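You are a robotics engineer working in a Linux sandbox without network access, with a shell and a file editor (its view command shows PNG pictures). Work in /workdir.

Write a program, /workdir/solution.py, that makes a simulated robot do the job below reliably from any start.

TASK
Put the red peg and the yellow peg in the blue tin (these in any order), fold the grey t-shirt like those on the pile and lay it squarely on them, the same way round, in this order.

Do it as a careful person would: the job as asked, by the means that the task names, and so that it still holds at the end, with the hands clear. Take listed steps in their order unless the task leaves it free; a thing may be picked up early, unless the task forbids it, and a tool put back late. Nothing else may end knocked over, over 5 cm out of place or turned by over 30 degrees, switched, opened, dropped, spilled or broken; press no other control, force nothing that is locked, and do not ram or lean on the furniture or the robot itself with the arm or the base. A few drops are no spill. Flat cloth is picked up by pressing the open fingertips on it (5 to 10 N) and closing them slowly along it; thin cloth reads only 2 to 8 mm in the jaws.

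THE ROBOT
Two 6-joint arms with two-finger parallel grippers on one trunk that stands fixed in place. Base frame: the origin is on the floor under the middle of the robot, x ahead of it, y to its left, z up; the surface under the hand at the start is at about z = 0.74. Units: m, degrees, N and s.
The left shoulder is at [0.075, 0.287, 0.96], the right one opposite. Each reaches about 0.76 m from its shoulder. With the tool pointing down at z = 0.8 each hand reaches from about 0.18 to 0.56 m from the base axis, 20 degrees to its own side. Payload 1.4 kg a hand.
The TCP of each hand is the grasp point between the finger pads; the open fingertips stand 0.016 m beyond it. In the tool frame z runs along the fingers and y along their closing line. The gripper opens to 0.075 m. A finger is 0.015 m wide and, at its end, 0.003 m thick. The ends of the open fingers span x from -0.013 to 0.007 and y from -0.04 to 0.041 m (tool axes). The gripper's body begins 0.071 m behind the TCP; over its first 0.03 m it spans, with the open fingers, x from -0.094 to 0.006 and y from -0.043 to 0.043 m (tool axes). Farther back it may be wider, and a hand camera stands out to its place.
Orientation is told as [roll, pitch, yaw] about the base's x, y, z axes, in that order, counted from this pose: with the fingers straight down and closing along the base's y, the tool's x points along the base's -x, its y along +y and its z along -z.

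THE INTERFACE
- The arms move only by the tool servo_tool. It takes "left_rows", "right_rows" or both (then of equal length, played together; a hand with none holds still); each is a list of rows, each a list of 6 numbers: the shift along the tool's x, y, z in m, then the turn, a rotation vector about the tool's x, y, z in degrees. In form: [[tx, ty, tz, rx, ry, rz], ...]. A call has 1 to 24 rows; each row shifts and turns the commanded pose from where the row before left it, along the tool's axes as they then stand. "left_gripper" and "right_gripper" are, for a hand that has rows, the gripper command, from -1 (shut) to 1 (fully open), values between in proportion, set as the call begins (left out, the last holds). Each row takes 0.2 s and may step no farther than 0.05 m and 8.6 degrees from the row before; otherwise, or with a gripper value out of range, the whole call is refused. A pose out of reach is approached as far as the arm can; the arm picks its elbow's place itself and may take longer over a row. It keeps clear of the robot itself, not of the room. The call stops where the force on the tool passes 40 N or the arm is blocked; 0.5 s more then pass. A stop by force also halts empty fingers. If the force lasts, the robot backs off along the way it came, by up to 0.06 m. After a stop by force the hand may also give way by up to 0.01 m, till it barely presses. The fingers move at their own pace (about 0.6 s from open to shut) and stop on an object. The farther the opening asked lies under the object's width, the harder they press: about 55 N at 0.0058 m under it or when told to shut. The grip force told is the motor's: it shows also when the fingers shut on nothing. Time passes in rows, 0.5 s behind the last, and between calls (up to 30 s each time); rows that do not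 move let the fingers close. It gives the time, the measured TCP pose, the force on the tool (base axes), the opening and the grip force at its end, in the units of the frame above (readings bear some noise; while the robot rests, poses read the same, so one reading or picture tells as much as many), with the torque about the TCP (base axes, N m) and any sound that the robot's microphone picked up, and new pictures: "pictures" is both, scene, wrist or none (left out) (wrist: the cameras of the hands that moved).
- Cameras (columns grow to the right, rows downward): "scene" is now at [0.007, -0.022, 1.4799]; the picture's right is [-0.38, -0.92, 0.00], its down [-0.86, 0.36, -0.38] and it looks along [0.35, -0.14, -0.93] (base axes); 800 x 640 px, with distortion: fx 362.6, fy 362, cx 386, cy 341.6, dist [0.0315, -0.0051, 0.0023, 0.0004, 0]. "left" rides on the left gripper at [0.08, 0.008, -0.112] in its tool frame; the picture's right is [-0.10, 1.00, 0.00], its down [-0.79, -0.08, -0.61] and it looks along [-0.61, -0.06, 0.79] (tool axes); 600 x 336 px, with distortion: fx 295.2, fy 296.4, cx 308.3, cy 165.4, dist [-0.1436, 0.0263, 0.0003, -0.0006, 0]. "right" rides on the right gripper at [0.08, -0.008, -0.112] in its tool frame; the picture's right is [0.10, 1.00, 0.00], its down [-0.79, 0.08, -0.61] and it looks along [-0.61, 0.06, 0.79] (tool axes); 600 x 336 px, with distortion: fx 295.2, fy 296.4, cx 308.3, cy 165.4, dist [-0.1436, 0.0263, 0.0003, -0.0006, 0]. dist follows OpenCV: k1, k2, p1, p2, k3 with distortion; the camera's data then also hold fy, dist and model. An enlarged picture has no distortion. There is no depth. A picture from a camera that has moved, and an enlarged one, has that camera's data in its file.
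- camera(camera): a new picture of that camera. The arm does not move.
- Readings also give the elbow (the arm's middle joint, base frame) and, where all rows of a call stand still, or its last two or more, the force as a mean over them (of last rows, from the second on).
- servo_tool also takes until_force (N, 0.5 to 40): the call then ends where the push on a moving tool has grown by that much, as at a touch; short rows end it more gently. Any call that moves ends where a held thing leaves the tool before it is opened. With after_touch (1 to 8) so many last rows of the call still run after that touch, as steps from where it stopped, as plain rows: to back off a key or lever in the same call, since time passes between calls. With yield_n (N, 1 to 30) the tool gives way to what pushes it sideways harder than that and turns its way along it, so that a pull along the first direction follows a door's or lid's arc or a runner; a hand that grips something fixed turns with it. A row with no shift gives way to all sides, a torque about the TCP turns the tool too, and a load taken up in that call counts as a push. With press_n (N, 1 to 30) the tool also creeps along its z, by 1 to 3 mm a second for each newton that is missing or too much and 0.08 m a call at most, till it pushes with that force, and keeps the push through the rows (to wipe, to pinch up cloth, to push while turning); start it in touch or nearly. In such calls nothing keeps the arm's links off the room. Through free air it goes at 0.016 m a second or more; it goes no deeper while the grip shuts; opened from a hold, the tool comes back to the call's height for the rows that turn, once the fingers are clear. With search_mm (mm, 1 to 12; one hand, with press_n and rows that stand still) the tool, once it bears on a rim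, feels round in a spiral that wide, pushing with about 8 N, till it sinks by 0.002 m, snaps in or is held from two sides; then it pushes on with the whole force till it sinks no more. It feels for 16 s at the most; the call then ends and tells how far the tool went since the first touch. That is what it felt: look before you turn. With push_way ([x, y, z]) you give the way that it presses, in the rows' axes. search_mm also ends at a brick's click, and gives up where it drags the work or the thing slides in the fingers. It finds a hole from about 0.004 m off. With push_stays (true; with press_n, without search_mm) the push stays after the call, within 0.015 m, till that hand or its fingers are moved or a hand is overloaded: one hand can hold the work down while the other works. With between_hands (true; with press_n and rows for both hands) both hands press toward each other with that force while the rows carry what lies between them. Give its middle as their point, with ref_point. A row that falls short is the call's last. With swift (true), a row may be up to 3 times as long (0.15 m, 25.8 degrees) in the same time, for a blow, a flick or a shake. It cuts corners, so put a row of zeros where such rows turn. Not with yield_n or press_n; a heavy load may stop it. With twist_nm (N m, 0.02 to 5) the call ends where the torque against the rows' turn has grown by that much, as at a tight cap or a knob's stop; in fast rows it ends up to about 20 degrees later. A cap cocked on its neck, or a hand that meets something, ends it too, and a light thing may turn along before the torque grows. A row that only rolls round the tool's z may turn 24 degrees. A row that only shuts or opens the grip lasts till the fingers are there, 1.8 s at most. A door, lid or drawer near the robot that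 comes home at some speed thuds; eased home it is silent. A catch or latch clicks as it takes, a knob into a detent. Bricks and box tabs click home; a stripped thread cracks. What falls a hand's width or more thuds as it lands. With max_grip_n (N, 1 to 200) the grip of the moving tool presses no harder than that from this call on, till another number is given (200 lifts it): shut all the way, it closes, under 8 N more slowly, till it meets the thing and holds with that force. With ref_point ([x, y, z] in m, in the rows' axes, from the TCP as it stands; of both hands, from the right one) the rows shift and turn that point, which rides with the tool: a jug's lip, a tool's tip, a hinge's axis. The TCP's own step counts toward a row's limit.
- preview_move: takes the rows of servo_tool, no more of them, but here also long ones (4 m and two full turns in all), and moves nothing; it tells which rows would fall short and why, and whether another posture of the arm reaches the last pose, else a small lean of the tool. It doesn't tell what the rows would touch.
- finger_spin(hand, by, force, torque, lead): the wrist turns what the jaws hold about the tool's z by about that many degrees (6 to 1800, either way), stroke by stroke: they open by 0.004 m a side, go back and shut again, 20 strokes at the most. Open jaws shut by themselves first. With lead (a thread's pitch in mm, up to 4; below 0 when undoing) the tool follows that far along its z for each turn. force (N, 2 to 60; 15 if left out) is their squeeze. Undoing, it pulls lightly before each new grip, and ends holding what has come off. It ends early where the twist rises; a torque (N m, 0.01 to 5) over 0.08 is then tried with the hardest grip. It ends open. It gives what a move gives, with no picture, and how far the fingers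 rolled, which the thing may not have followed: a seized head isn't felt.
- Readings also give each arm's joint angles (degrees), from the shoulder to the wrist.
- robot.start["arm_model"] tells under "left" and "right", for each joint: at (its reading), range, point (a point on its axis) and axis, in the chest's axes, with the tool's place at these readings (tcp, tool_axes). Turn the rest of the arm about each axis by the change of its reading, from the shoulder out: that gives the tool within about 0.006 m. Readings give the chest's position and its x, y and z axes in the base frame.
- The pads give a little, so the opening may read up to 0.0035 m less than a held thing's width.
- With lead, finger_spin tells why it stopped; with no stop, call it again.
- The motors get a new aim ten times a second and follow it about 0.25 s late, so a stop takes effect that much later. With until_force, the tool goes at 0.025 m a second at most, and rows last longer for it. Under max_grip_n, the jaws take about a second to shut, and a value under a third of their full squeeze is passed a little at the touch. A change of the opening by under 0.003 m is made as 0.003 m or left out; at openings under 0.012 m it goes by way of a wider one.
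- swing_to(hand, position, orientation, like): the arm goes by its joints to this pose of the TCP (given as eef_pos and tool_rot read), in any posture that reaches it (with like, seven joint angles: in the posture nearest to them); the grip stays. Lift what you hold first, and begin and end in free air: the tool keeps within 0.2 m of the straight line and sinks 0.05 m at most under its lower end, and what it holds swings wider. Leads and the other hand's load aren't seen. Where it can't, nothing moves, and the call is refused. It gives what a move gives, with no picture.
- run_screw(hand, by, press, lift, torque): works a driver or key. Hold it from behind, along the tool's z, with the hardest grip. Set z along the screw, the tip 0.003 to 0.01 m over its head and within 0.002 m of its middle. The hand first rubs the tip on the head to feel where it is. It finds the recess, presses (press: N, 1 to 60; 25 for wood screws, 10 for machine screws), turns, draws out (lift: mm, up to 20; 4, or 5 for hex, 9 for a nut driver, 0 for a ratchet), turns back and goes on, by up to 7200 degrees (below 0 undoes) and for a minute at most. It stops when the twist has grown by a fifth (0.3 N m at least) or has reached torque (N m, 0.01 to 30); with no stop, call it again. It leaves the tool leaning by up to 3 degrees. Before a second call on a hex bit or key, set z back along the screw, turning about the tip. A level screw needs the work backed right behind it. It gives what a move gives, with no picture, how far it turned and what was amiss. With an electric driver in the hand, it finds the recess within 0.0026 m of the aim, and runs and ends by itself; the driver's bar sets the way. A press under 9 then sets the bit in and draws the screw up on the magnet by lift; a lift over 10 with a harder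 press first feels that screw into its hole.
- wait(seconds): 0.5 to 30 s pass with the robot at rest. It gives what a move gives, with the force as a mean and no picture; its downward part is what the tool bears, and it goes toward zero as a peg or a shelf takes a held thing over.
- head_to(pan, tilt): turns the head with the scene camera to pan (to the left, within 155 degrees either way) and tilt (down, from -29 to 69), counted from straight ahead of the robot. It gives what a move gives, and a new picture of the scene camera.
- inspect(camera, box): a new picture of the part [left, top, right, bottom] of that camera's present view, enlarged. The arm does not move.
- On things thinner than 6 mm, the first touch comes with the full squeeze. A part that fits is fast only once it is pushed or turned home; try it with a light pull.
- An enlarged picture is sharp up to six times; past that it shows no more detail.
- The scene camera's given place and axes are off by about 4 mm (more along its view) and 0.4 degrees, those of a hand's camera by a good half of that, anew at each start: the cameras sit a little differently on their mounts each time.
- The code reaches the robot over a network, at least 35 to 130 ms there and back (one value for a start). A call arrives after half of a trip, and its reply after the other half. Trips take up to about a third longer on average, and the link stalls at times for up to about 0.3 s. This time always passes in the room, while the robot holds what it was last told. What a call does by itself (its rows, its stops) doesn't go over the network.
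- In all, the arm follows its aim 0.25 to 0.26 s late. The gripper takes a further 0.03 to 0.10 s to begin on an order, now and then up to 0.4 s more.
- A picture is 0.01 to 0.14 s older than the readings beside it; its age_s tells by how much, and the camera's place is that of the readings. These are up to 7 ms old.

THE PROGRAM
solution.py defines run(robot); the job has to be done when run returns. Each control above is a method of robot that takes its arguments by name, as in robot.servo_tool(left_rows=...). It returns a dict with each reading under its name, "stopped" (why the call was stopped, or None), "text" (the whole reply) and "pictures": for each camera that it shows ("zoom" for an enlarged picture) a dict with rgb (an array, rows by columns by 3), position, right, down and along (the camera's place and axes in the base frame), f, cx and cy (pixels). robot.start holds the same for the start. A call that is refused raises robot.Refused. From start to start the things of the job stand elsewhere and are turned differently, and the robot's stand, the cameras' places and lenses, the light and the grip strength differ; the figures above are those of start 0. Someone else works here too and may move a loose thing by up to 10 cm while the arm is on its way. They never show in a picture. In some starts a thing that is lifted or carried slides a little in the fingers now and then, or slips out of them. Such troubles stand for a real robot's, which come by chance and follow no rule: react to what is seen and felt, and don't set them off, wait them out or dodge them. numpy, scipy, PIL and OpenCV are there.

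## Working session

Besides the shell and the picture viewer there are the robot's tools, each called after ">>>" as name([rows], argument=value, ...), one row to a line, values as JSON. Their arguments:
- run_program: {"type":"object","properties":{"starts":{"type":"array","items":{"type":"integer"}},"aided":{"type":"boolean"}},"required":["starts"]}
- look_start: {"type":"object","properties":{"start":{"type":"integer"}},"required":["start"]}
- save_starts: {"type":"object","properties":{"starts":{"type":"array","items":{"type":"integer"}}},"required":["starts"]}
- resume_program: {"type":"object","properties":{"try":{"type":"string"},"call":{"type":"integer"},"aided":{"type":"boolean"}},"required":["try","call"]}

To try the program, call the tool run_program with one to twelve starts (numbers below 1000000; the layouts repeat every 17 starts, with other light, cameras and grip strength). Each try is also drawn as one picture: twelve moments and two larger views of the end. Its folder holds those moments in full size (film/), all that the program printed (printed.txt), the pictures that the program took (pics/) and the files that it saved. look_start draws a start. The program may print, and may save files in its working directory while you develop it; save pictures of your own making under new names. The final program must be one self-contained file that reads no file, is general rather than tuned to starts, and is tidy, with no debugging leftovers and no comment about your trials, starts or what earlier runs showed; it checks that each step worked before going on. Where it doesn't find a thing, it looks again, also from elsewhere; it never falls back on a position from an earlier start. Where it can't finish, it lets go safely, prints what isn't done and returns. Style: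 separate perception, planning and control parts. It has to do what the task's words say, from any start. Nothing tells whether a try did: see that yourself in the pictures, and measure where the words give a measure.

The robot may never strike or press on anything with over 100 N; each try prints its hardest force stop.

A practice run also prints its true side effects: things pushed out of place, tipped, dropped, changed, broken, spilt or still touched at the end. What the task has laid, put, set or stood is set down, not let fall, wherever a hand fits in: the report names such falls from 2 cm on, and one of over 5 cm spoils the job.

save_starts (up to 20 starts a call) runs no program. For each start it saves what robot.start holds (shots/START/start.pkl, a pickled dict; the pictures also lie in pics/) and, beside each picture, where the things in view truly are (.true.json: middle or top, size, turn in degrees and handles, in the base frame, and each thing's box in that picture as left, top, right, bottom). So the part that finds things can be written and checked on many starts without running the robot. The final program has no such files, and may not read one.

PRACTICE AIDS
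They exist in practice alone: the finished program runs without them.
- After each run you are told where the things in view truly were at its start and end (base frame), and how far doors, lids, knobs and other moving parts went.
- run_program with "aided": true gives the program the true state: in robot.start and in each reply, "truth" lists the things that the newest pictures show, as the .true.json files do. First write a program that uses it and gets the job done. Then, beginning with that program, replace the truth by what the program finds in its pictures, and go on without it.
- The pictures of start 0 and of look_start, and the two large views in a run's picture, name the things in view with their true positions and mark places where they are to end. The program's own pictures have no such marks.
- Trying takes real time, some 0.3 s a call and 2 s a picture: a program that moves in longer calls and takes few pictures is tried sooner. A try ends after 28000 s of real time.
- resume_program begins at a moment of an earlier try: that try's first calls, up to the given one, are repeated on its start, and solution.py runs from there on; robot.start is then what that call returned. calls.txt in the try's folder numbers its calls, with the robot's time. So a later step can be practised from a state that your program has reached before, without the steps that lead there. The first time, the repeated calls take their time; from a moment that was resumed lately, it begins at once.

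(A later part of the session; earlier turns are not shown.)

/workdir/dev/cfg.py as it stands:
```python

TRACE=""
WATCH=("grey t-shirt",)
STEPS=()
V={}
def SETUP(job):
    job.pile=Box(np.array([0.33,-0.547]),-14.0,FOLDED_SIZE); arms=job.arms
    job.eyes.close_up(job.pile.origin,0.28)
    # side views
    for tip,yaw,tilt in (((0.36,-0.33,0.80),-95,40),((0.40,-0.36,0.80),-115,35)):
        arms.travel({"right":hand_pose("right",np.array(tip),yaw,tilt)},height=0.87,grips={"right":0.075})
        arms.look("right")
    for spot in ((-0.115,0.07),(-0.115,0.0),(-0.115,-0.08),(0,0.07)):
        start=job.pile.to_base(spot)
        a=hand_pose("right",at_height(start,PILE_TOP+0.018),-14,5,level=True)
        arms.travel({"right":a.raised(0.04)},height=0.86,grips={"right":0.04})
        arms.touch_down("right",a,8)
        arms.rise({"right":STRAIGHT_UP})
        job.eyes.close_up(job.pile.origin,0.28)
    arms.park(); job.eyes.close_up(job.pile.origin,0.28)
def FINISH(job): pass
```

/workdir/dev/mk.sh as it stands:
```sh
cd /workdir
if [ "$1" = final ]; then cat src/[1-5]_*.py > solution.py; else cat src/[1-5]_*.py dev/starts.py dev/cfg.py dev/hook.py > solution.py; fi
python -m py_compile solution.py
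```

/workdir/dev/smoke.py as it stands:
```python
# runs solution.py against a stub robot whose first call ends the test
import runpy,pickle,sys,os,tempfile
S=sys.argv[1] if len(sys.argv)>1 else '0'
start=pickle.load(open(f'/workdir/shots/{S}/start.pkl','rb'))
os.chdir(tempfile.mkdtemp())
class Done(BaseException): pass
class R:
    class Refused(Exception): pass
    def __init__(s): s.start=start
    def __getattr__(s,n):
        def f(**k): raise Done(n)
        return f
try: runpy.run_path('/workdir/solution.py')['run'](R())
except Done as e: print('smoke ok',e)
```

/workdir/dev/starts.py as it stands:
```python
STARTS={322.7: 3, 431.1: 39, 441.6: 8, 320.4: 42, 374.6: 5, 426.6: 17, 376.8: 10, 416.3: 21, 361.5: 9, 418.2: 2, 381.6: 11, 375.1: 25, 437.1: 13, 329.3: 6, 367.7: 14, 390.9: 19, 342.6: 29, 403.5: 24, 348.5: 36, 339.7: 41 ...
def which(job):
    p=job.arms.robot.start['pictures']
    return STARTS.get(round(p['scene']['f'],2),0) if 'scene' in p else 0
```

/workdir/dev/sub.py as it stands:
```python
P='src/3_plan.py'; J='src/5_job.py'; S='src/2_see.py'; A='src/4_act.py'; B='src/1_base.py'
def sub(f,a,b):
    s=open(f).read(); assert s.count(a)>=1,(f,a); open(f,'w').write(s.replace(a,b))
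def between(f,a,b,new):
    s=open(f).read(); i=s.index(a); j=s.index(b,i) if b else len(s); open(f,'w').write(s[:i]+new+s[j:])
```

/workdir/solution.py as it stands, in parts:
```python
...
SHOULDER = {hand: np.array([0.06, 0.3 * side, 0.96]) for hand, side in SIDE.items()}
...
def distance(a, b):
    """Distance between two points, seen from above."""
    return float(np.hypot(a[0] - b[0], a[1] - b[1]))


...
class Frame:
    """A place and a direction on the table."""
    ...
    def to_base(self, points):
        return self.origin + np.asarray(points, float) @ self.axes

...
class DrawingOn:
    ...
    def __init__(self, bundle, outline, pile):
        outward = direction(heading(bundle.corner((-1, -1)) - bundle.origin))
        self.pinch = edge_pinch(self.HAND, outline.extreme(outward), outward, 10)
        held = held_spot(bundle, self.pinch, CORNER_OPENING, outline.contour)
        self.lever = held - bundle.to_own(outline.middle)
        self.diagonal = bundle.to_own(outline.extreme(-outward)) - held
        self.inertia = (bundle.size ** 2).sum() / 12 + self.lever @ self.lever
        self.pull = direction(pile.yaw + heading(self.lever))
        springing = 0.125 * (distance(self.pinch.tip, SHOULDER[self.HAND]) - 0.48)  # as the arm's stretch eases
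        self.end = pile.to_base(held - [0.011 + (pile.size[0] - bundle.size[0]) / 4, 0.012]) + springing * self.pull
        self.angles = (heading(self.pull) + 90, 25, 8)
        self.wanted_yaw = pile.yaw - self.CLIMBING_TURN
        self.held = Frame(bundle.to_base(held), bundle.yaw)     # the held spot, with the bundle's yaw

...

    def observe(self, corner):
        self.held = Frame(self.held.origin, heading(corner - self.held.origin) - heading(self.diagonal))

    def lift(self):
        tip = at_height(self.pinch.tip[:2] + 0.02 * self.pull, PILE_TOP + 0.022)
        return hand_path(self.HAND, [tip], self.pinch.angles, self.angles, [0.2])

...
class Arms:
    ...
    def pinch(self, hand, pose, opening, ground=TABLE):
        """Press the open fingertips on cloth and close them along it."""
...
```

```bash
cd /workdir; cat > tmp/e.py <<'E'
exec(open('dev/sub.py').read())
sub(P,"""        springing = 0.125 * (distance(self.pinch.tip, SHOULDER[self.HAND]) - 0.48)  # as the arm's stretch eases
        self.end = pile.to_base(held - [0.011 + (pile.size[0] - bundle.size[0]) / 4, 0.012]) + springing * self.pull
""","""        self.goal = pile.to_base(held - [0.011 + (pile.size[0] - bundle.size[0]) / 4, 0.012])
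        self.end = self.goal                                    # where the hand is sent to bring the held spot there
""")
sub(P,"""    def observe(self, corner):
        self.held = Frame(""","""    def observe(self, corner):
        \"\"\"Tell from the trailing corner how the bundle is turned, and how far the hand leads its readings.\"\"\"
        slack = 0.005 + 0.06 * distance(self.held.origin, self.end)
        lead = np.linalg.norm(self.diagonal) - slack - distance(corner, self.held.origin)
        self.end = self.goal - np.clip(1.2 * lead, -0.02, 0.02) * self.pull     # the lead grows on the way
        self.held = Frame(""")
E
python tmp/e.py; cp dev/cfg_plain.py dev/cfg.py; sh dev/mk.sh final; python dev/smoke.py 7;  awk 'length>120{print FILENAME":"FNR": "length}' solution.py; grep -n "class DrawingOn" -A45 solution.py | tail -32
```

```text
smoke ok servo_tool
1274-        self.pull = direction(pile.yaw + heading(self.lever))
1275-        self.goal = pile.to_base(held - [0.011 + (pile.size[0] - bundle.size[0]) / 4, 0.012])
1276-        self.end = self.goal                                    # where the hand is sent to bring the held spot there
1277-        self.angles = (heading(self.pull) + 90, 25, 8)
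1278-        self.wanted_yaw = pile.yaw - self.CLIMBING_TURN
1279-        self.held = Frame(bundle.to_base(held), bundle.yaw)     # the held spot, with the bundle's yaw
1280-
1281-    def trailed(self, way):
1282-        """The bundle's yaw once the held spot has gone on through these places."""
1283-        yaw = self.held.yaw
1284-        for step in np.repeat(np.diff([self.held.origin, *way], axis=0) / 10, 10, axis=0):
1285-            arm = Frame(np.zeros(2), yaw).to_base(self.lever)
1286-            yaw += np.degrees((arm[0] * step[1] - arm[1] * step[0]) / self.inertia)
1287-        return yaw
1288-
1289-    @property
1290-    def trailing_corner(self):
1291-        return self.held.to_base(self.diagonal)
1292-
1293-    def observe(self, corner):
1294-        """Tell from the trailing corner how the bundle is turned, and how far the hand leads its readings."""
1295-        slack = 0.005 + 0.06 * distance(self.held.origin, self.end)
1296-        lead = np.linalg.norm(self.diagonal) - slack - distance(corner, self.held.origin)
1297-        self.end = self.goal - np.clip(1.2 * lead, -0.02, 0.02) * self.pull     # the lead grows on the way
1298-        self.held = Frame(self.held.origin, heading(corner - self.held.origin) - heading(self.diagonal))
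1299-
1300-    def lift(self):
1301-        tip = at_height(self.pinch.tip[:2] + 0.02 * self.pull, PILE_TOP + 0.022)
1302-        return hand_path(self.HAND, [tip], self.pinch.angles, self.angles, [0.2])
1303-
1304-    def steer(self, way_left, height):
1305-        """On to a station, as far to one side as it takes for the bundle to arrive square."""
```

>>> run_program(starts=[212,213,214,215,216,227,228,229,230,231,232,233])

```text
start 212: the program ran to its end; ended at 402 s after 243 calls; force stops 0; side effects: none; picture: runs/065_start212/film.png
truly, at the start (base frame, m): red peg middle [0.429, 0.123, 0.748], turned -99.0 degrees; peg tin top [0.797, 0.155, 0.744], turned -57.0 degrees; yellow peg middle [0.501, 0.135, 0.748], turned -89.0 degrees; grey t-shirt middle [0.544, -0.13, 0.742], its own corners (two of the hem, then the upper outer ends) [[0.284, -0.312, 0.742], [0.284, 0.052, 0.743], [0.671, 0.145, 0.743], [0.671, -0.405, 0.743]], the middle of its top edge [0.768, -0.13, 0.742], 100% lying open; hessian middle [0.432, 0.384, 0.759], its own corners [[0.414, 0.493, 0.743], [0.446, 0.396, 0.743], [0.517, 0.286, 0.743], [0.329, 0.369, 0.743]], 35% lying open; short fence middle [0.63, 0.42, 0.758], turned -90.0 degrees; folded grey t-shirt middle [0.411, -0.484, 0.771], turned -96.0 degrees; folded grey t-shirt middle [0.419, -0.498, 0.75], turned -98.0 degrees; short fence middle [0.68, 0.42, 0.758], turned -90.0 degrees
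truly, at the end (base frame, m): red peg middle [0.794, 0.155, 0.752], turned -9.0 degrees; peg tin top [0.794, 0.153, 0.744], turned -56.0 degrees; yellow peg middle [0.776, 0.13, 0.752], turned -32.0 degrees; grey t-shirt middle [0.386, -0.473, 0.793], its own corners (two of the hem, then the upper outer ends) [[0.519, -0.442, 0.799], [0.511, -0.525, 0.792], [0.379, -0.448, 0.803], [0.345, -0.459, 0.787]], the middle of its top edge [0.5, -0.479, 0.791], 29% lying open; hessian middle [0.432, 0.384, 0.759], its own corners [[0.414, 0.493, 0.743], [0.446, 0.396, 0.743], [0.517, 0.286, 0.743], [0.329, 0.369, 0.743]], 35% lying open; folded grey t-shirt middle [0.411, -0.484, 0.771], turned -96.0 degrees; folded grey t-shirt middle [0.419, -0.498, 0.75], turned -98.0 degrees

start 213: the program ran to its end; ended at 374 s after 226 calls; force stops 0; side effects: none; picture: runs/065_start213/film.png
truly, at the start (base frame, m): red peg middle [0.312, 0.053, 0.748], turned -75.0 degrees; peg tin top [0.662, 0.122, 0.744], turned -90.0 degrees; yellow peg middle [0.45, 0.089, 0.748], turned -84.0 degrees; grey t-shirt middle [0.444, -0.18, 0.742], its own corners (two of the hem, then the upper outer ends) [[0.184, -0.362, 0.742], [0.184, 0.002, 0.743], [0.571, 0.095, 0.743], [0.571, -0.455, 0.743]], the middle of its top edge [0.668, -0.18, 0.742], 100% lying open; hessian middle [0.332, 0.334, 0.759], its own corners [[0.314, 0.443, 0.743], [0.346, 0.346, 0.743], [0.417, 0.236, 0.743], [0.229, 0.319, 0.743]], 35% lying open; short fence middle [0.53, 0.37, 0.758], turned -90.0 degrees; long fence middle [0.495, 0.635, 0.759], turned -90.0 degrees; short fence middle [0.58, 0.37, 0.758], turned -90.0 degrees; long fence middle [0.545, 0.635, 0.758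], turned -90.0 degrees
truly, at the end (base frame, m): red peg middle [0.665, 0.144, 0.752], turned -2.0 degrees; peg tin top [0.662, 0.123, 0.744], turned -90.0 degrees; yellow peg middle [0.666, 0.111, 0.752], turned -4.0 degrees; grey t-shirt middle [0.287, -0.509, 0.793], its own corners (two of the hem, then the upper outer ends) [[0.428, -0.464, 0.795], [0.426, -0.55, 0.794], [0.273, -0.523, 0.786], [0.28, -0.456, 0.795]], the middle of its top edge [0.385, -0.498, 0.787], 30% lying open; hessian middle [0.332, 0.334, 0.759], its own corners [[0.314, 0.443, 0.743], [0.346, 0.346, 0.743], [0.417, 0.236, 0.743], [0.229, 0.319, 0.743]], 35% lying open; folded grey t-shirt middle [0.304, -0.494, 0.771], turned -85.0 degrees; folded grey t-shirt middle [0.317, -0.498, 0.75], turned -88.0 degrees; short fence middle [0.53, 0.37, 0.758], turned -90.0 degrees; long fence middle [0.495, 0.635, 0.759], turned -90.0 degrees; short fence middle [0.58, 0.37, 0.758], turned -90.0 degrees; long fence middle [0.545, 0.635, 0.758], turned -90.0 degrees

start 214: the program ran to its end; ended at 384 s after 228 calls; force stops 0; side effects: none; picture: runs/065_start214/film.png
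truly, at the start (base frame, m): red peg middle [0.286, 0.092, 0.748], turned 147.0 degrees; peg tin top [0.635, 0.219, 0.744], turned -109.0 degrees; yellow peg middle [0.377, 0.097, 0.748], turned -95.0 degrees; grey t-shirt middle [0.444, -0.13, 0.742], its own corners (two of the hem, then the upper outer ends) [[0.184, -0.312, 0.742], [0.184, 0.052, 0.743], [0.571, 0.145, 0.743], [0.571, -0.405, 0.743]], the middle of its top edge [0.668, -0.13, 0.742], 100% lying open; hessian middle [0.332, 0.384, 0.759], its own corners [[0.314, 0.493, 0.743], [0.346, 0.396, 0.743], [0.417, 0.286, 0.743], [0.229, 0.369, 0.743]], 35% lying open; blue tin middle [0.635, 0.219, 0.757], turned -109.0 degrees; short fence middle [0.53, 0.42, 0.758], turned -90.0 degrees; short fence middle [0.58, 0.42, 0.758], turned -90.0 degrees; folded grey t-shirt middle [0.322, -0.505, 0.771], turned -80.0 degrees
truly, at the end (base frame, m): red peg middle [0.642, 0.233, 0.752], turned 157.0 degrees; peg tin top [0.635, 0.219, 0.744], turned -109.0 degrees; yellow peg middle [0.627, 0.208, 0.752], turned -13.0 degrees; grey t-shirt middle [0.305, -0.512, 0.793], its own corners (two of the hem, then the upper outer ends) [[0.431, -0.448, 0.792], [0.439, -0.526, 0.799], [0.294, -0.478, 0.793], [0.307, -0.545, 0.787]], the middle of its top edge [0.407, -0.497, 0.787], 29% lying open; hessian middle [0.332, 0.384, 0.759], its own corners [[0.314, 0.493, 0.743], [0.346, 0.396, 0.743], [0.417, 0.286, 0.743], [0.229, 0.369, 0.743]], 35% lying open; folded grey t-shirt middle [0.322, -0.505, 0.771], turned -80.0 degrees; folded grey t-shirt middle [0.336, -0.504, 0.75], turned -83.0 degrees; short fence middle [0.53, 0.42, 0.758], turned -90.0 degrees; short fence middle [0.58, 0.42, 0.758],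 turned -90.0 degrees; long fence middle [0.495, 0.685, 0.759], turned -90.0 degrees

start 215: the program ran to its end; ended at 389 s after 237 calls; force stops 0; side effects: none; picture: runs/065_start215/film.png
truly, at the start (base frame, m): red peg middle [0.355, 0.135, 0.748], turned -117.0 degrees; peg tin top [0.729, 0.19, 0.744], turned -74.0 degrees; yellow peg middle [0.467, 0.122, 0.748], turned -110.0 degrees; grey t-shirt middle [0.494, -0.13, 0.742], its own corners (two of the hem, then the upper outer ends) [[0.234, -0.312, 0.742], [0.234, 0.052, 0.743], [0.621, 0.145, 0.743], [0.621, -0.405, 0.743]], the middle of its top edge [0.718, -0.13, 0.742], 100% lying open; hessian middle [0.382, 0.384, 0.759], its own corners [[0.364, 0.493, 0.743], [0.396, 0.396, 0.743], [0.467, 0.286, 0.743], [0.279, 0.369, 0.743]], 35% lying open; short fence middle [0.58, 0.42, 0.758], turned -90.0 degrees; short fence middle [0.63, 0.42, 0.758], turned -90.0 degrees; blue tin middle [0.729, 0.19, 0.757], turned -74.0 degrees
truly, at the end (base frame, m): red peg middle [0.72, 0.213, 0.752], turned -162.0 degrees; peg tin top [0.73, 0.19, 0.744], turned -74.0 degrees; yellow peg middle [0.736, 0.18, 0.752], turned 12.0 degrees; grey t-shirt middle [0.37, -0.504, 0.793], its own corners (two of the hem, then the upper outer ends) [[0.511, -0.464, 0.789], [0.498, -0.565, 0.794], [0.342, -0.508, 0.788], [0.372, -0.445, 0.791]], the middle of its top edge [0.47, -0.507, 0.787], 30% lying open; hessian middle [0.382, 0.384, 0.759], its own corners [[0.364, 0.493, 0.743], [0.396, 0.396, 0.743], [0.467, 0.286, 0.743], [0.279, 0.369, 0.743]], 35% lying open; folded grey t-shirt middle [0.38, -0.502, 0.771], turned -96.0 degrees; folded grey t-shirt middle [0.389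, -0.516, 0.75], turned -99.0 degrees; short fence middle [0.58, 0.42, 0.758], turned -90.0 degrees

start 216: the program ran to its end; ended at 363 s after 226 calls; force stops 0; side effects: none; picture: runs/065_start216/film.png
truly, at the start (base frame, m): red peg middle [0.316, 0.176, 0.748], turned -164.0 degrees; peg tin top [0.668, 0.206, 0.744], turned -114.0 degrees; yellow peg middle [0.539, 0.223, 0.748], turned -51.0 degrees; grey t-shirt middle [0.444, -0.13, 0.742], its own corners (two of the hem, then the upper outer ends) [[0.184, -0.312, 0.742], [0.184, 0.052, 0.743], [0.571, 0.145, 0.743], [0.571, -0.405, 0.743]], the middle of its top edge [0.668, -0.13, 0.742], 100% lying open; hessian middle [0.332, 0.384, 0.759], its own corners [[0.314, 0.493, 0.743], [0.346, 0.396, 0.743], [0.417, 0.286, 0.743], [0.229, 0.369, 0.743]], 35% lying open; short fence middle [0.53, 0.42, 0.758], turned -90.0 degrees; long fence middle [0.495, 0.685, 0.759], turned -90.0 degrees; short fence middle [0.58, 0.42, 0.758], turned -90.0 degrees; long fence middle [0.545, 0.685, 0.758], turned -90.0 degrees
truly, at the end (base frame, m): red peg middle [0.678, 0.218, 0.752], turned 154.0 degrees; peg tin top [0.668, 0.206, 0.744], turned -114.0 degrees; yellow peg middle [0.659, 0.195, 0.752], turned -24.0 degrees; grey t-shirt middle [0.328, -0.517, 0.794], its own corners (two of the hem, then the upper outer ends) [[0.449, -0.443, 0.79], [0.456, -0.521, 0.796], [0.33, -0.482, 0.795], [0.327, -0.543, 0.797]], the middle of its top edge [0.43, -0.497, 0.787], 29% lying open; hessian middle [0.332, 0.384, 0.759], its own corners [[0.314, 0.493, 0.743], [0.346, 0.396, 0.743], [0.417, 0.286, 0.743], [0.229, 0.369, 0.743]], 35% lying open; folded grey t-shirt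 middle [0.341, -0.513, 0.771], turned -79.0 degrees; folded grey t-shirt middle [0.355, -0.512, 0.75], turned -82.0 degrees; short fence middle [0.53, 0.42, 0.758], turned -90.0 degrees; short fence middle [0.58, 0.42, 0.758], turned -90.0 degrees; long fence middle [0.495, 0.685, 0.759], turned -90.0 degrees

start 227: the program ran to its end; ended at 382 s after 233 calls; force stops 0; side effects: none; picture: runs/065_start227/film.png
truly, at the start (base frame, m): red peg middle [0.344, 0.055, 0.748], turned -80.0 degrees; peg tin top [0.644, 0.169, 0.744], turned -77.0 degrees; yellow peg middle [0.417, 0.078, 0.748], turned -73.0 degrees; grey t-shirt middle [0.444, -0.18, 0.742], its own corners (two of the hem, then the upper outer ends) [[0.184, -0.362, 0.742], [0.184, 0.002, 0.743], [0.571, 0.095, 0.743], [0.571, -0.455, 0.743]], the middle of its top edge [0.668, -0.18, 0.742], 100% lying open; hessian middle [0.332, 0.334, 0.759], its own corners [[0.314, 0.443, 0.743], [0.346, 0.346, 0.743], [0.417, 0.236, 0.743], [0.229, 0.319, 0.743]], 35% lying open; short fence middle [0.53, 0.37, 0.758], turned -90.0 degrees; blue tin middle [0.644, 0.169, 0.757], turned -77.0 degrees; short fence middle [0.58, 0.37, 0.758], turned -90.0 degrees
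truly, at the end (base frame, m): red peg middle [0.633, 0.183, 0.752], turned 16.0 degrees; peg tin top [0.644, 0.169, 0.744], turned -76.0 degrees; yellow peg middle [0.646, 0.161, 0.752], turned 16.0 degrees; grey t-shirt middle [0.31, -0.548, 0.793], its own corners (two of the hem, then the upper outer ends) [[0.446, -0.539, 0.792], [0.422, -0.62, 0.795], [0.32, -0.512, 0.799], [0.333, -0.544, 0.787]], the middle of its top edge [0.405, -0.587, 0.787], 29% lying open; hessian middle [0.332, 0.334, 0.759], its own corners [[0.314, 0.443, 0.743], [0.346, 0.346, 0.743], [0.417, 0.236, 0.743], [0.229, 0.319, 0.743]], 35% lying open; folded grey t-shirt middle [0.33, -0.547, 0.771], turned -104.0 degrees; folded grey t-shirt middle [0.338, -0.56, 0.75], turned -107.0 degrees; short fence middle [0.53, 0.37, 0.758], turned -90.0 degrees; long fence middle [0.495, 0.635, 0.759], turned -90.0 degrees; short fence middle [0.58, 0.37, 0.758], turned -90.0 degrees; long fence middle [0.545, 0.635, 0.758], turned -90.0 degrees

start 228: the program ran to its end; ended at 409 s after 239 calls; force stops 0; side effects: none; picture: runs/065_start228/film.png
truly, at the start (base frame, m): red peg middle [0.335, 0.014, 0.748], turned -121.0 degrees; peg tin top [0.688, 0.079, 0.744], turned -115.0 degrees; yellow peg middle [0.402, 0.022, 0.748], turned -86.0 degrees; grey t-shirt middle [0.444, -0.23, 0.742], its own corners (two of the hem, then the upper outer ends) [[0.184, -0.412, 0.742], [0.184, -0.048, 0.743], [0.571, 0.045, 0.743], [0.571, -0.505, 0.743]], the middle of its top edge [0.668, -0.23, 0.742], 100% lying open; hessian middle [0.332, 0.284, 0.759], its own corners [[0.314, 0.393, 0.743], [0.346, 0.296, 0.743], [0.417, 0.186, 0.743], [0.229, 0.269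, 0.743]], 35% lying open; short fence middle [0.53, 0.32, 0.758], turned -90.0 degrees; short fence middle [0.58, 0.32, 0.758], turned -90.0 degrees; blue tin middle [0.688, 0.079, 0.757], turned -115.0 degrees; folded grey t-shirt middle [0.359, -0.607, 0.771], turned -99.0 degrees
truly, at the end (base frame, m): red peg middle [0.698, 0.094, 0.752], turned -28.0 degrees; peg tin top [0.687, 0.079, 0.744], turned -116.0 degrees; yellow peg middle [0.675, 0.067, 0.752], turned -28.0 degrees; grey t-shirt middle [0.346, -0.604, 0.792], its own corners (two of the hem, then the upper outer ends) [[0.479, -0.588, 0.795], [0.465, -0.671, 0.796], [0.363, -0.561, 0.797], [0.353, -0.627, 0.786]], the middle of its top edge [0.447, -0.628, 0.787], 29% lying open; hessian middle [0.333, 0.284, 0.759], its own corners [[0.315, 0.394, 0.743], [0.346, 0.296, 0.743], [0.417, 0.186, 0.743], [0.229, 0.266, 0.743]], 35% lying open; folded grey t-shirt middle [0.359, -0.607, 0.771], turned -99.0 degrees; folded grey t-shirt middle [0.367, -0.623, 0.75], turned -101.0 degrees; long fence middle [0.495, 0.585, 0.759], turned -90.0 degrees; short fence middle [0.53, 0.32, 0.758], turned -90.0 degrees; long fence middle [0.545, 0.585, 0.758], turned -90.0 degrees; short fence middle [0.58, 0.32, 0.758], turned -90.0 degrees

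start 229: the program ran to its end; ended at 383 s after 236 calls; force stops 0; side effects: none; picture: runs/065_start229/film.png
truly, at the start (base frame, m): red peg middle [0.429, 0.123, 0.748], turned -99.0 degrees; peg tin top [0.797, 0.155, 0.744], turned -57.0 degrees; yellow peg middle [0.501, 0.135, 0.748], turned -89.0 degrees; grey t-shirt middle [0.544, -0.13, 0.742], its own corners (two of the hem, then the upper outer ends) [[0.284, -0.312, 0.742], [0.284, 0.052, 0.743], [0.671, 0.145, 0.743], [0.671, -0.405, 0.743]], the middle of its top edge [0.768, -0.13, 0.742], 100% lying open; hessian middle [0.432, 0.384, 0.759], its own corners [[0.414, 0.493, 0.743], [0.446, 0.396, 0.743], [0.517, 0.286, 0.743], [0.329, 0.369, 0.743]], 35% lying open; short fence middle [0.63, 0.42, 0.758], turned -90.0 degrees; short fence middle [0.68, 0.42, 0.758], turned -90.0 degrees
truly, at the end (base frame, m): red peg middle [0.794, 0.156, 0.752], turned -10.0 degrees; peg tin top [0.795, 0.154, 0.744], turned -57.0 degrees; yellow peg middle [0.781, 0.136, 0.752], turned -19.0 degrees; grey t-shirt middle [0.392, -0.478, 0.793], its own corners (two of the hem, then the upper outer ends) [[0.513, -0.459, 0.791], [0.507, -0.53, 0.791], [0.389, -0.421, 0.794], [0.399, -0.488, 0.787]], the middle of its top edge [0.504, -0.491, 0.787], 27% lying open; hessian middle [0.432, 0.384, 0.759], its own corners [[0.414, 0.493, 0.743], [0.446, 0.396, 0.743], [0.517, 0.286, 0.743], [0.329, 0.369, 0.743]], 35% lying open; folded grey t-shirt middle [0.411, -0.484, 0.771], turned -96.0 degrees; folded grey t-shirt middle [0.419, -0.498, 0.75], turned -98.0 degrees

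start 230: the program ran to its end; ended at 394 s after 237 calls; force stops 0; side effects: none; picture: runs/065_start230/film.png
truly, at the start (base frame, m): red peg middle [0.312, 0.053, 0.748], turned -75.0 degrees; peg tin top [0.662, 0.122, 0.744], turned -90.0 degrees; yellow peg middle [0.45, 0.089, 0.748], turned -84.0 degrees; grey t-shirt middle [0.444, -0.18, 0.742], its own corners (two of the hem, then the upper outer ends) [[0.184, -0.362, 0.742], [0.184, 0.002, 0.743], [0.571, 0.095, 0.743], [0.571, -0.455, 0.743]], the middle of its top edge [0.668, -0.18, 0.742], 100% lying open; hessian middle [0.332, 0.334, 0.759], its own corners [[0.314, 0.443, 0.743], [0.346, 0.346, 0.743], [0.417, 0.236, 0.743], [0.229, 0.319, 0.743]], 35% lying open; short fence middle [0.53, 0.37, 0.758], turned -90.0 degrees; blue tin middle [0.662, 0.122, 0.757], turned -90.0 degrees; short fence middle [0.58, 0.37, 0.758], turned -90.0 degrees; folded grey t-shirt middle [0.304, -0.494, 0.771], turned -85.0 degrees; folded grey t-shirt middle [0.317, -0.498, 0.75], turned -88.0 degrees
truly, at the end (base frame, m): red peg middle [0.661, 0.147, 0.752], turned 2.0 degrees; peg tin top [0.662, 0.123, 0.744], turned -90.0 degrees; yellow peg middle [0.663, 0.112, 0.752], turned 0.0 degrees; grey t-shirt middle [0.29, -0.498, 0.794], its own corners (two of the hem, then the upper outer ends) [[0.411, -0.45, 0.797], [0.422, -0.524, 0.794], [0.292, -0.506, 0.786], [0.302, -0.475, 0.786]], the middle of its top edge [0.391, -0.489, 0.787], 28% lying open; hessian middle [0.332, 0.334, 0.759], its own corners [[0.314, 0.443, 0.743], [0.346, 0.346, 0.743], [0.417, 0.236, 0.743], [0.229, 0.319, 0.743]], 35% lying open; folded grey t-shirt middle [0.304, -0.494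, 0.771], turned -85.0 degrees; folded grey t-shirt middle [0.317, -0.498, 0.75], turned -88.0 degrees; short fence middle [0.53, 0.37, 0.758], turned -90.0 degrees; long fence middle [0.495, 0.635, 0.759], turned -90.0 degrees; short fence middle [0.58, 0.37, 0.758], turned -90.0 degrees; long fence middle [0.545, 0.635, 0.758], turned -90.0 degrees

start 231: the program ran to its end; ended at 381 s after 226 calls; force stops 0; side effects: none; picture: runs/065_start231/film.png
truly, at the start (base frame, m): red peg middle [0.286, 0.092, 0.748], turned 147.0 degrees; peg tin top [0.635, 0.219, 0.744], turned -109.0 degrees; yellow peg middle [0.377, 0.097, 0.748], turned -95.0 degrees; grey t-shirt middle [0.444, -0.13, 0.742], its own corners (two of the hem, then the upper outer ends) [[0.184, -0.312, 0.742], [0.184, 0.052, 0.743], [0.571, 0.145, 0.743], [0.571, -0.405, 0.743]], the middle of its top edge [0.668, -0.13, 0.742], 100% lying open; hessian middle [0.332, 0.384, 0.759], its own corners [[0.314, 0.493, 0.743], [0.346, 0.396, 0.743], [0.417, 0.286, 0.743], [0.229, 0.369, 0.743]], 35% lying open; folded grey t-shirt middle [0.322, -0.505, 0.771], turned -80.0 degrees; folded grey t-shirt middle [0.336, -0.504, 0.75], turned -83.0 degrees; blue tin middle [0.635, 0.219, 0.757], turned -109.0 degrees; short fence middle [0.53, 0.42, 0.758], turned -90.0 degrees
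truly, at the end (base frame, m): red peg middle [0.645, 0.236, 0.752], turned 162.0 degrees; peg tin top [0.635, 0.218, 0.744], turned -109.0 degrees; yellow peg middle [0.639, 0.208, 0.752], turned -17.0 degrees; grey t-shirt middle [0.308, -0.511, 0.793], its own corners (two of the hem, then the upper outer ends) [[0.435, -0.441, 0.79], [0.447, -0.544, 0.793], [0.3, -0.484, 0.791], [0.303, -0.539, 0.787]], the middle of its top edge [0.413, -0.495, 0.787], 30% lying open; hessian middle [0.332, 0.384, 0.759], its own corners [[0.314, 0.493, 0.743], [0.346, 0.396, 0.743], [0.417, 0.286, 0.743], [0.229, 0.369, 0.743]], 35% lying open; folded grey t-shirt middle [0.322, -0.505, 0.771], turned -80.0 degrees; folded grey t-shirt middle [0.336, -0.504, 0.75], turned -83.0 degrees; short fence middle [0.53, 0.42, 0.758], turned -90.0 degrees; short fence middle [0.58, 0.42, 0.758], turned -90.0 degrees; long fence middle [0.495, 0.685, 0.759], turned -90.0 degrees

start 232: the program ran to its end; ended at 386 s after 233 calls; force stops 0; side effects: none; picture: runs/065_start232/film.png
truly, at the start (base frame, m): red peg middle [0.355, 0.135, 0.748], turned -117.0 degrees; peg tin top [0.729, 0.19, 0.744], turned -74.0 degrees; yellow peg middle [0.467, 0.122, 0.748], turned -110.0 degrees; grey t-shirt middle [0.494, -0.13, 0.742], its own corners (two of the hem, then the upper outer ends) [[0.234, -0.312, 0.742], [0.234, 0.052, 0.743], [0.621, 0.145, 0.743], [0.621, -0.405, 0.743]], the middle of its top edge [0.718, -0.13, 0.742], 100% lying open; hessian middle [0.382, 0.384, 0.759], its own corners [[0.364, 0.493, 0.743], [0.396, 0.396, 0.743], [0.467, 0.286, 0.743], [0.279, 0.369, 0.743]], 35% lying open
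truly, at the end (base frame, m): red peg middle [0.716, 0.21, 0.752], turned 20.0 degrees; peg tin top [0.729, 0.19, 0.744], turned -74.0 degrees; yellow peg middle [0.734, 0.184, 0.752], turned 17.0 degrees; grey t-shirt middle [0.36, -0.505, 0.794], its own corners (two of the hem, then the upper outer ends) [[0.5, -0.472, 0.797], [0.496, -0.552, 0.793], [0.349, -0.469, 0.796], [0.342, -0.524, 0.793]], the middle of its top edge [0.461, -0.51, 0.787], 29% lying open; hessian middle [0.382, 0.384, 0.759], its own corners [[0.364, 0.493, 0.743], [0.396, 0.396, 0.743], [0.467, 0.286, 0.743], [0.279, 0.369, 0.743]], 35% lying open; folded grey t-shirt middle [0.38, -0.502, 0.771], turned -96.0 degrees; folded grey t-shirt middle [0.389, -0.516, 0.75], turned -99.0 degrees; short fence middle [0.58, 0.42, 0.758], turned -90.0 degrees

start 233: the program ran to its end; ended at 366 s after 224 calls; force stops 0; side effects: none; picture: runs/065_start233/film.png
truly, at the start (base frame, m): red peg middle [0.316, 0.176, 0.748], turned -164.0 degrees; peg tin top [0.668, 0.206, 0.744], turned -114.0 degrees; yellow peg middle [0.539, 0.223, 0.748], turned -51.0 degrees; grey t-shirt middle [0.444, -0.13, 0.742], its own corners (two of the hem, then the upper outer ends) [[0.184, -0.312, 0.742], [0.184, 0.052, 0.743], [0.571, 0.145, 0.743], [0.571, -0.405, 0.743]], the middle of its top edge [0.668, -0.13, 0.742], 100% lying open; hessian middle [0.332, 0.384, 0.759], its own corners [[0.314, 0.493, 0.743], [0.346, 0.396, 0.743], [0.417, 0.286, 0.743], [0.229, 0.369, 0.743]], 35% lying open; long fence middle [0.495, 0.685, 0.759], turned -90.0 degrees; long fence middle [0.545, 0.685, 0.758], turned -90.0 degrees; short fence middle [0.53, 0.42, 0.758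], turned -90.0 degrees; short fence middle [0.58, 0.42, 0.758], turned -90.0 degrees
truly, at the end (base frame, m): red peg middle [0.68, 0.219, 0.752], turned 153.0 degrees; peg tin top [0.668, 0.206, 0.744], turned -114.0 degrees; yellow peg middle [0.668, 0.193, 0.752], turned -25.0 degrees; grey t-shirt middle [0.324, -0.522, 0.794], its own corners (two of the hem, then the upper outer ends) [[0.448, -0.455, 0.795], [0.464, -0.535, 0.793], [0.297, -0.528, 0.787], [0.315, -0.477, 0.791]], the middle of its top edge [0.426, -0.499, 0.787], 30% lying open; hessian middle [0.332, 0.384, 0.759], its own corners [[0.314, 0.493, 0.743], [0.346, 0.396, 0.743], [0.417, 0.286, 0.743], [0.229, 0.369, 0.743]], 35% lying open; folded grey t-shirt middle [0.341, -0.513, 0.771], turned -79.0 degrees; folded grey t-shirt middle [0.355, -0.512, 0.75], turned -82.0 degrees; short fence middle [0.53, 0.42, 0.758], turned -90.0 degrees; short fence middle [0.58, 0.42, 0.758], turned -90.0 degrees; long fence middle [0.495, 0.685, 0.759], turned -90.0 degrees
```

```bash
cd /workdir; cp solution.py tmp/solution_065.py; cp -r src src_B13; python dev/ends.py '065_start*'
```

```text
212 pile seen-true [ 5. -3.] -0.8 | 
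213 pile seen-true [ 8. -3.] -1.3 | 
214 pile seen-true [6. 1.] -1.2 | 
215 pile seen-true [-4.  6.] -1.0 | 
216 pile seen-true [-2.  3.] -2.2 | 
227 pile seen-true [ 1. -9.] -1.9 | 
228 pile seen-true [  7. -13.] -1.6 | 
229 pile seen-true [ 7. -8.] -1.1 | 
230 pile seen-true [ 7. -4.] -2.0 | 
231 pile seen-true [1. 5.] -2.0 | 
232 pile seen-true [-3.  0.] -1.7 | 
233 pile seen-true [-1. -1.] -2.0 | 
```

View /workdir/tmp/a.png

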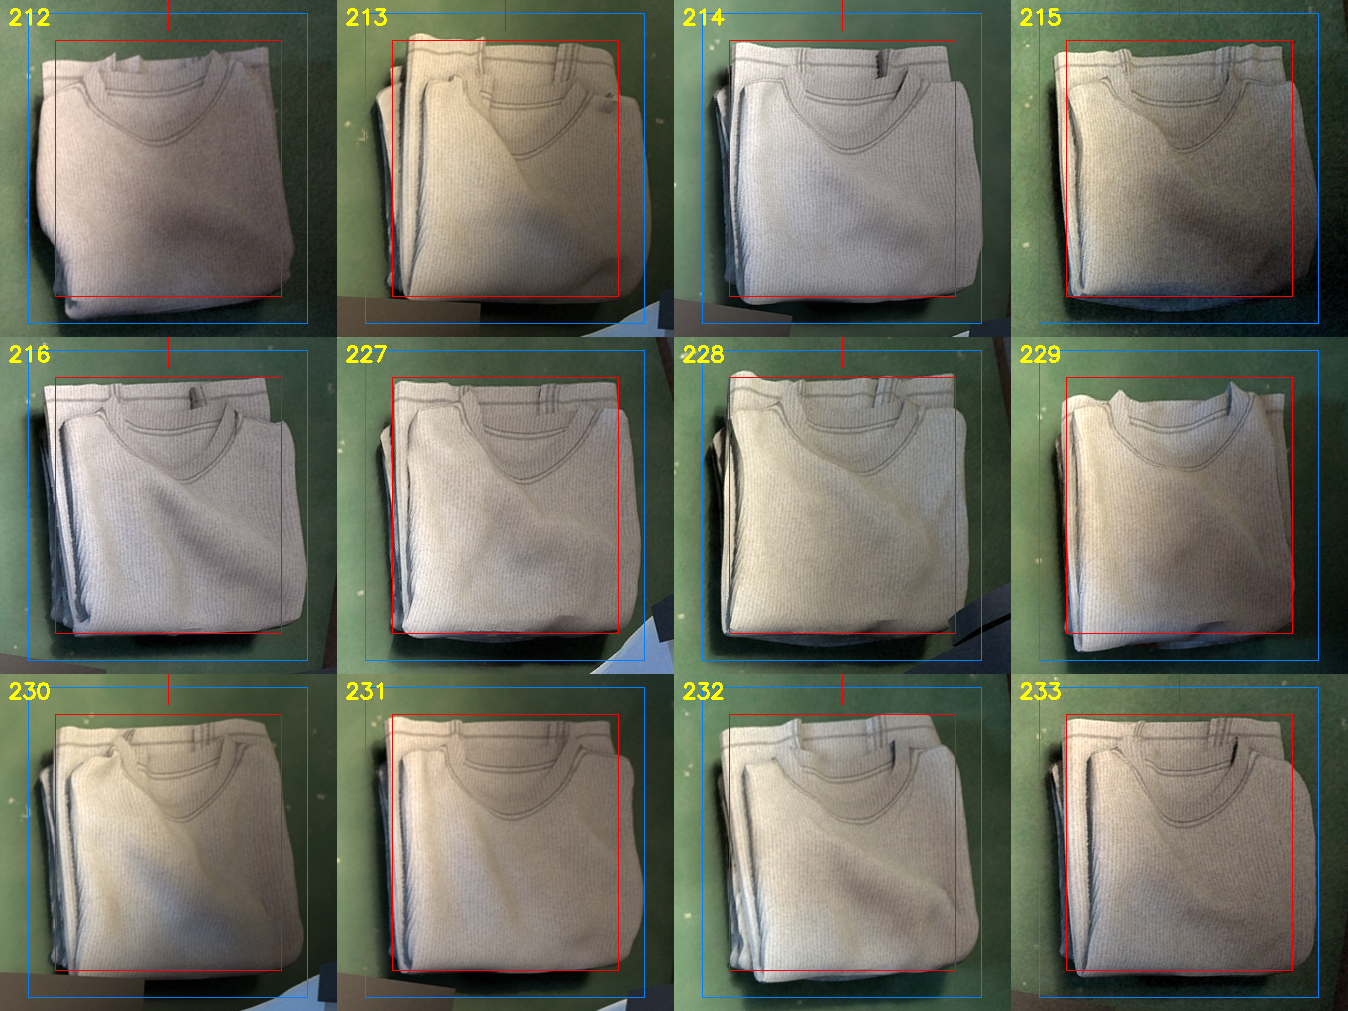

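```bash
cd /workdir && cmp solution.py tmp/solution_065.py && echo same && wc -l solution.py && ls dev && ls -d *065* */*065* 2>/dev/null | head -30
```

```text
same
1868 solution.py
aside.py
cal.py
cal2.py
cal3.py
cases.py
cfg.py
cfg_flip.py
cfg_peg.py
cfg_plain.py
cfg_slip.py
cfg_track.py
cuffs.py
depths.py
dry.py
enddata.py
ends.py
exp.py
exp_b.py
extent.py
fitarm.py
fitmap.py
flips.py
foldu.py
handcases.py
handfit.py
handfit2.py
handview.py
hang.py
heights.py
holds.py
hook.py
kin0.py
laid.py
laidu.py
lib.py
lifted.py
list.py
mid.py
mk.sh
mkstarts.py
necks.py
offs.py
parts.py
peeks.py
pegs.py
pinches.py
retries.py
score.py
seq.py
shirts.py
show.py
side.py
smoke.py
stages.py
starts.py
sub.py
surv.py
t1.py
t2.py
t3.py
t4.py
t5.py
t6.py
t7.py
tinfit.py
tins.py
topv.py
trail.py
trail2.py
unused.py
util.py
widths.py
runs/065_start212
runs/065_start213
runs/065_start214
runs/065_start215
runs/065_start216
runs/065_start227
runs/065_start228
runs/065_start229
runs/065_start230
runs/065_start231
runs/065_start232
runs/065_start233
tmp/solution_065.py
```

```bash
cd /workdir && cat dev/ends.py && cat dev/mk.sh
```

```text
# top views of the end, in the frame of the pile as the same camera saw it before; no dev log needed
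exec(open('/workdir/dev/lib.py').read())
PILES={0:(.317,-.538,-91),1:(.389,-.505,-81),2:(.404,-.501,-93),3:(.34,-.455,-88),4:(.384,-.571,-89),5:(.39,-.578,-89),6:(.33,-.547,-104),7:(.359,-.607,-99),8:(.411,-.484,-96),9:(.304,-.494,-85),10:(.322,-.505,-80),11:(.38,-.502,-96),12:(.341,-.513,-79),13:(.419,-.514,-91),14:(.33,-.564,-76),15:(.401,-.567,-90),16:(.383,-.576,-83)}
ims=[]; res=0.00095; half=0.16
for r in [r for p in sys.argv[1:] for r in runs(p)]:
    x,y,yaw=PILES[int(name(r))%17]; true=Box(np.array([x,y]),yaw+90,FOLDED_SIZE)
    files=sorted(glob.glob(r+'/pics/*zoom.png')); pile=None
    for f in files[::-1][1:]:
        p=Picture(load(f))
        if distance(p.on_level(np.array(p.shape[::-1])/2,TABLE)[0],true.origin)<0.1:
            got=find_pile(p,np.array([0.45,-0.06]))
            if got and distance(got[0].origin,true.origin)<0.04: pile=got[0]; break
    if pile is None: pile=true; print(name(r),'pile not seen')
    d=load(files[-1]); p=Picture(d)
    g=np.arange(half,-half,-res); V_,U_=np.meshgrid(g,g)
    uv=np.float32(p.project(at_height(pile.to_base(np.stack([U_,V_],-1)),0.79)))
    im=cv2.remap(bgr(d),uv[...,0],uv[...,1],cv2.INTER_LINEAR)
    im=np.uint8(np.clip(im*(235./max(np.percentile(im,99.3),1)),0,255))
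    for m,c in ((0,(0,0,255)),(0.025,(255,128,0))):
        a,b=(FOLDED_SIZE/2+m); cv2.rectangle(im,(int((half-b)/res),int((half-a)/res)),(int((half+b)/res),int((half+a)/res)),c,1)
    cv2.line(im,(int(half/res),0),(int(half/res),30),(0,0,255),1)
    ims.append(label(im,name(r)))
    print(name(r),'pile seen-true',np.round(true.to_own(pile.origin)*1000),round(wrap(pile.yaw-true.yaw),1),'|',open(r+'/printed.txt').read()[:300].replace('\n',' / '))
show(ims,4)
cd /workdir
if [ "$1" = final ]; then cat src/[1-5]_*.py > solution.py; else cat src/[1-5]_*.py dev/starts.py dev/cfg.py dev/hook.py > solution.py; fi
python -m py_compile solution.py
```

```bash
cd /workdir && ls runs/065_start213 runs/065_start213/film && ls runs/065_start213/pics | tail -12 && ls runs/*.png 2>/dev/null | tail -3
```

```text
runs/065_start213:
calls.txt
film
film.png
pics
printed.txt
solution.py

runs/065_start213/film:
00_0s.png
01_22s.png
02_40s.png
03_62s.png
04_86s.png
05_104s.png
06_141s.png
07_172s.png
08_207s.png
09_262s.png
10_313s.png
11_374s.png
236_zoom.json
236_zoom.png
237_zoom.json
237_zoom.png
240_right.json
240_right.png
250_zoom.json
250_zoom.png
253_zoom.json
253_zoom.png
262_zoom.json
262_zoom.png
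```

View /workdir/runs/065_start213/film.png

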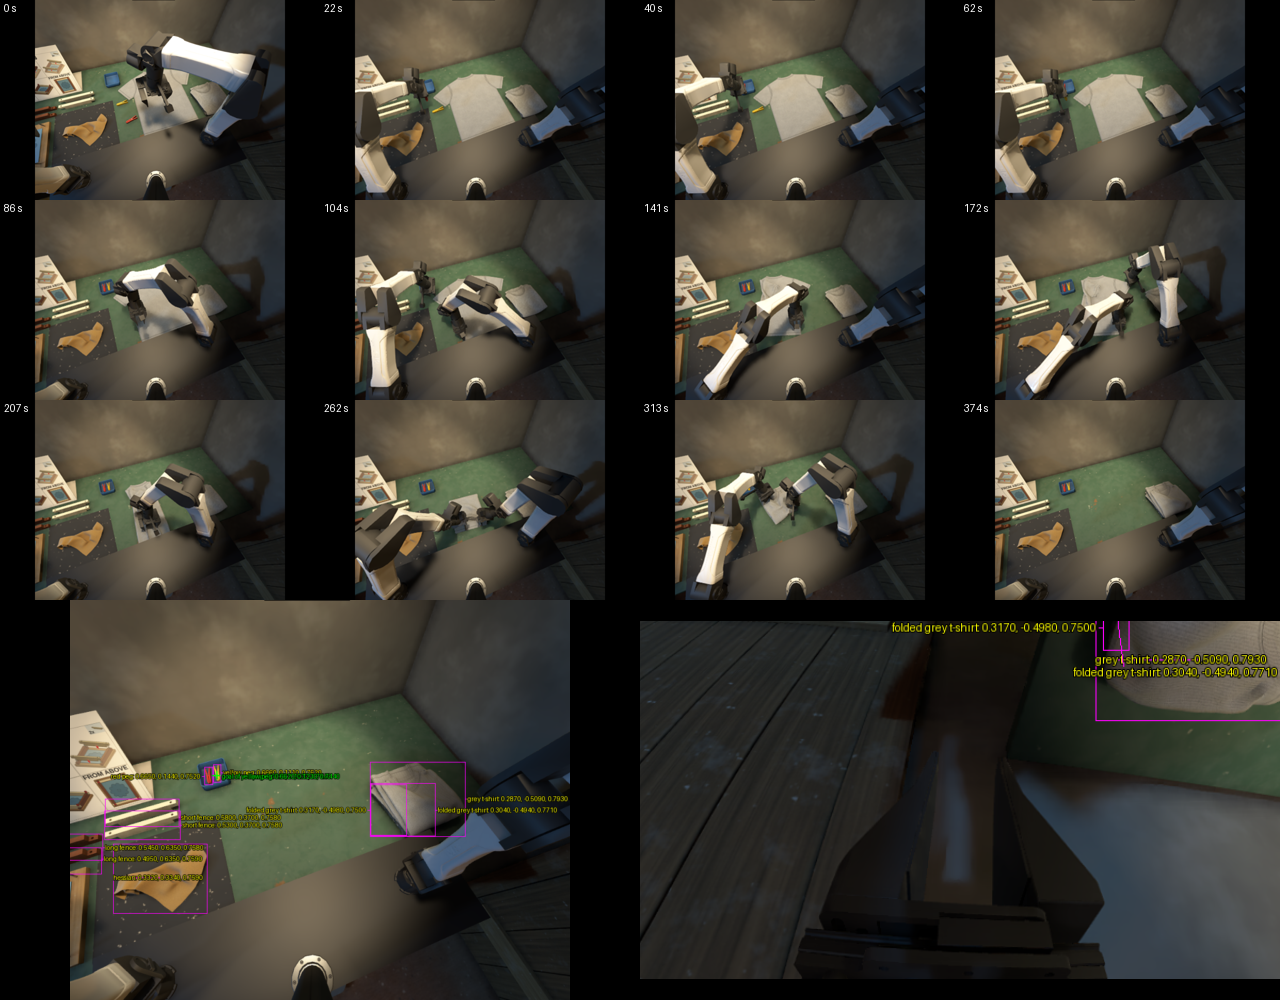

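View /workdir/runs/065_start213/pics/262_zoom.png

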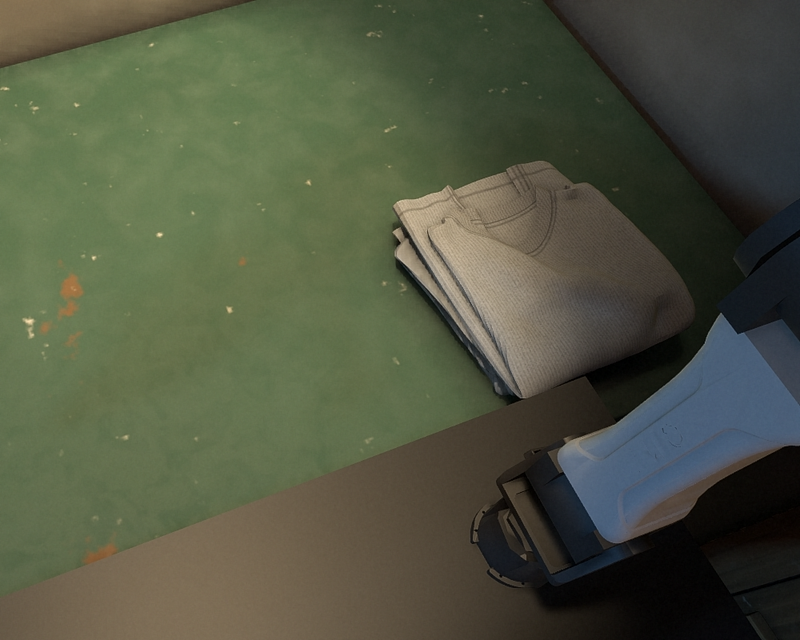

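```bash
cd /workdir && python dev/ends.py '065_start*' && cp tmp/a.png tmp/ends065.png && python dev/ends.py '061_start*' >/dev/null && cp tmp/a.png tmp/ends061.png
```

```text
212 pile seen-true [ 5. -3.] -0.8 | 
213 pile seen-true [ 8. -3.] -1.3 | 
214 pile seen-true [6. 1.] -1.2 | 
215 pile seen-true [-4.  6.] -1.0 | 
216 pile seen-true [-2.  3.] -2.2 | 
227 pile seen-true [ 1. -9.] -1.9 | 
228 pile seen-true [  7. -13.] -1.6 | 
229 pile seen-true [ 7. -8.] -1.1 | 
230 pile seen-true [ 7. -4.] -2.0 | 
231 pile seen-true [1. 5.] -2.0 | 
232 pile seen-true [-3.  0.] -1.7 | 
233 pile seen-true [-1. -1.] -2.0 | 
```

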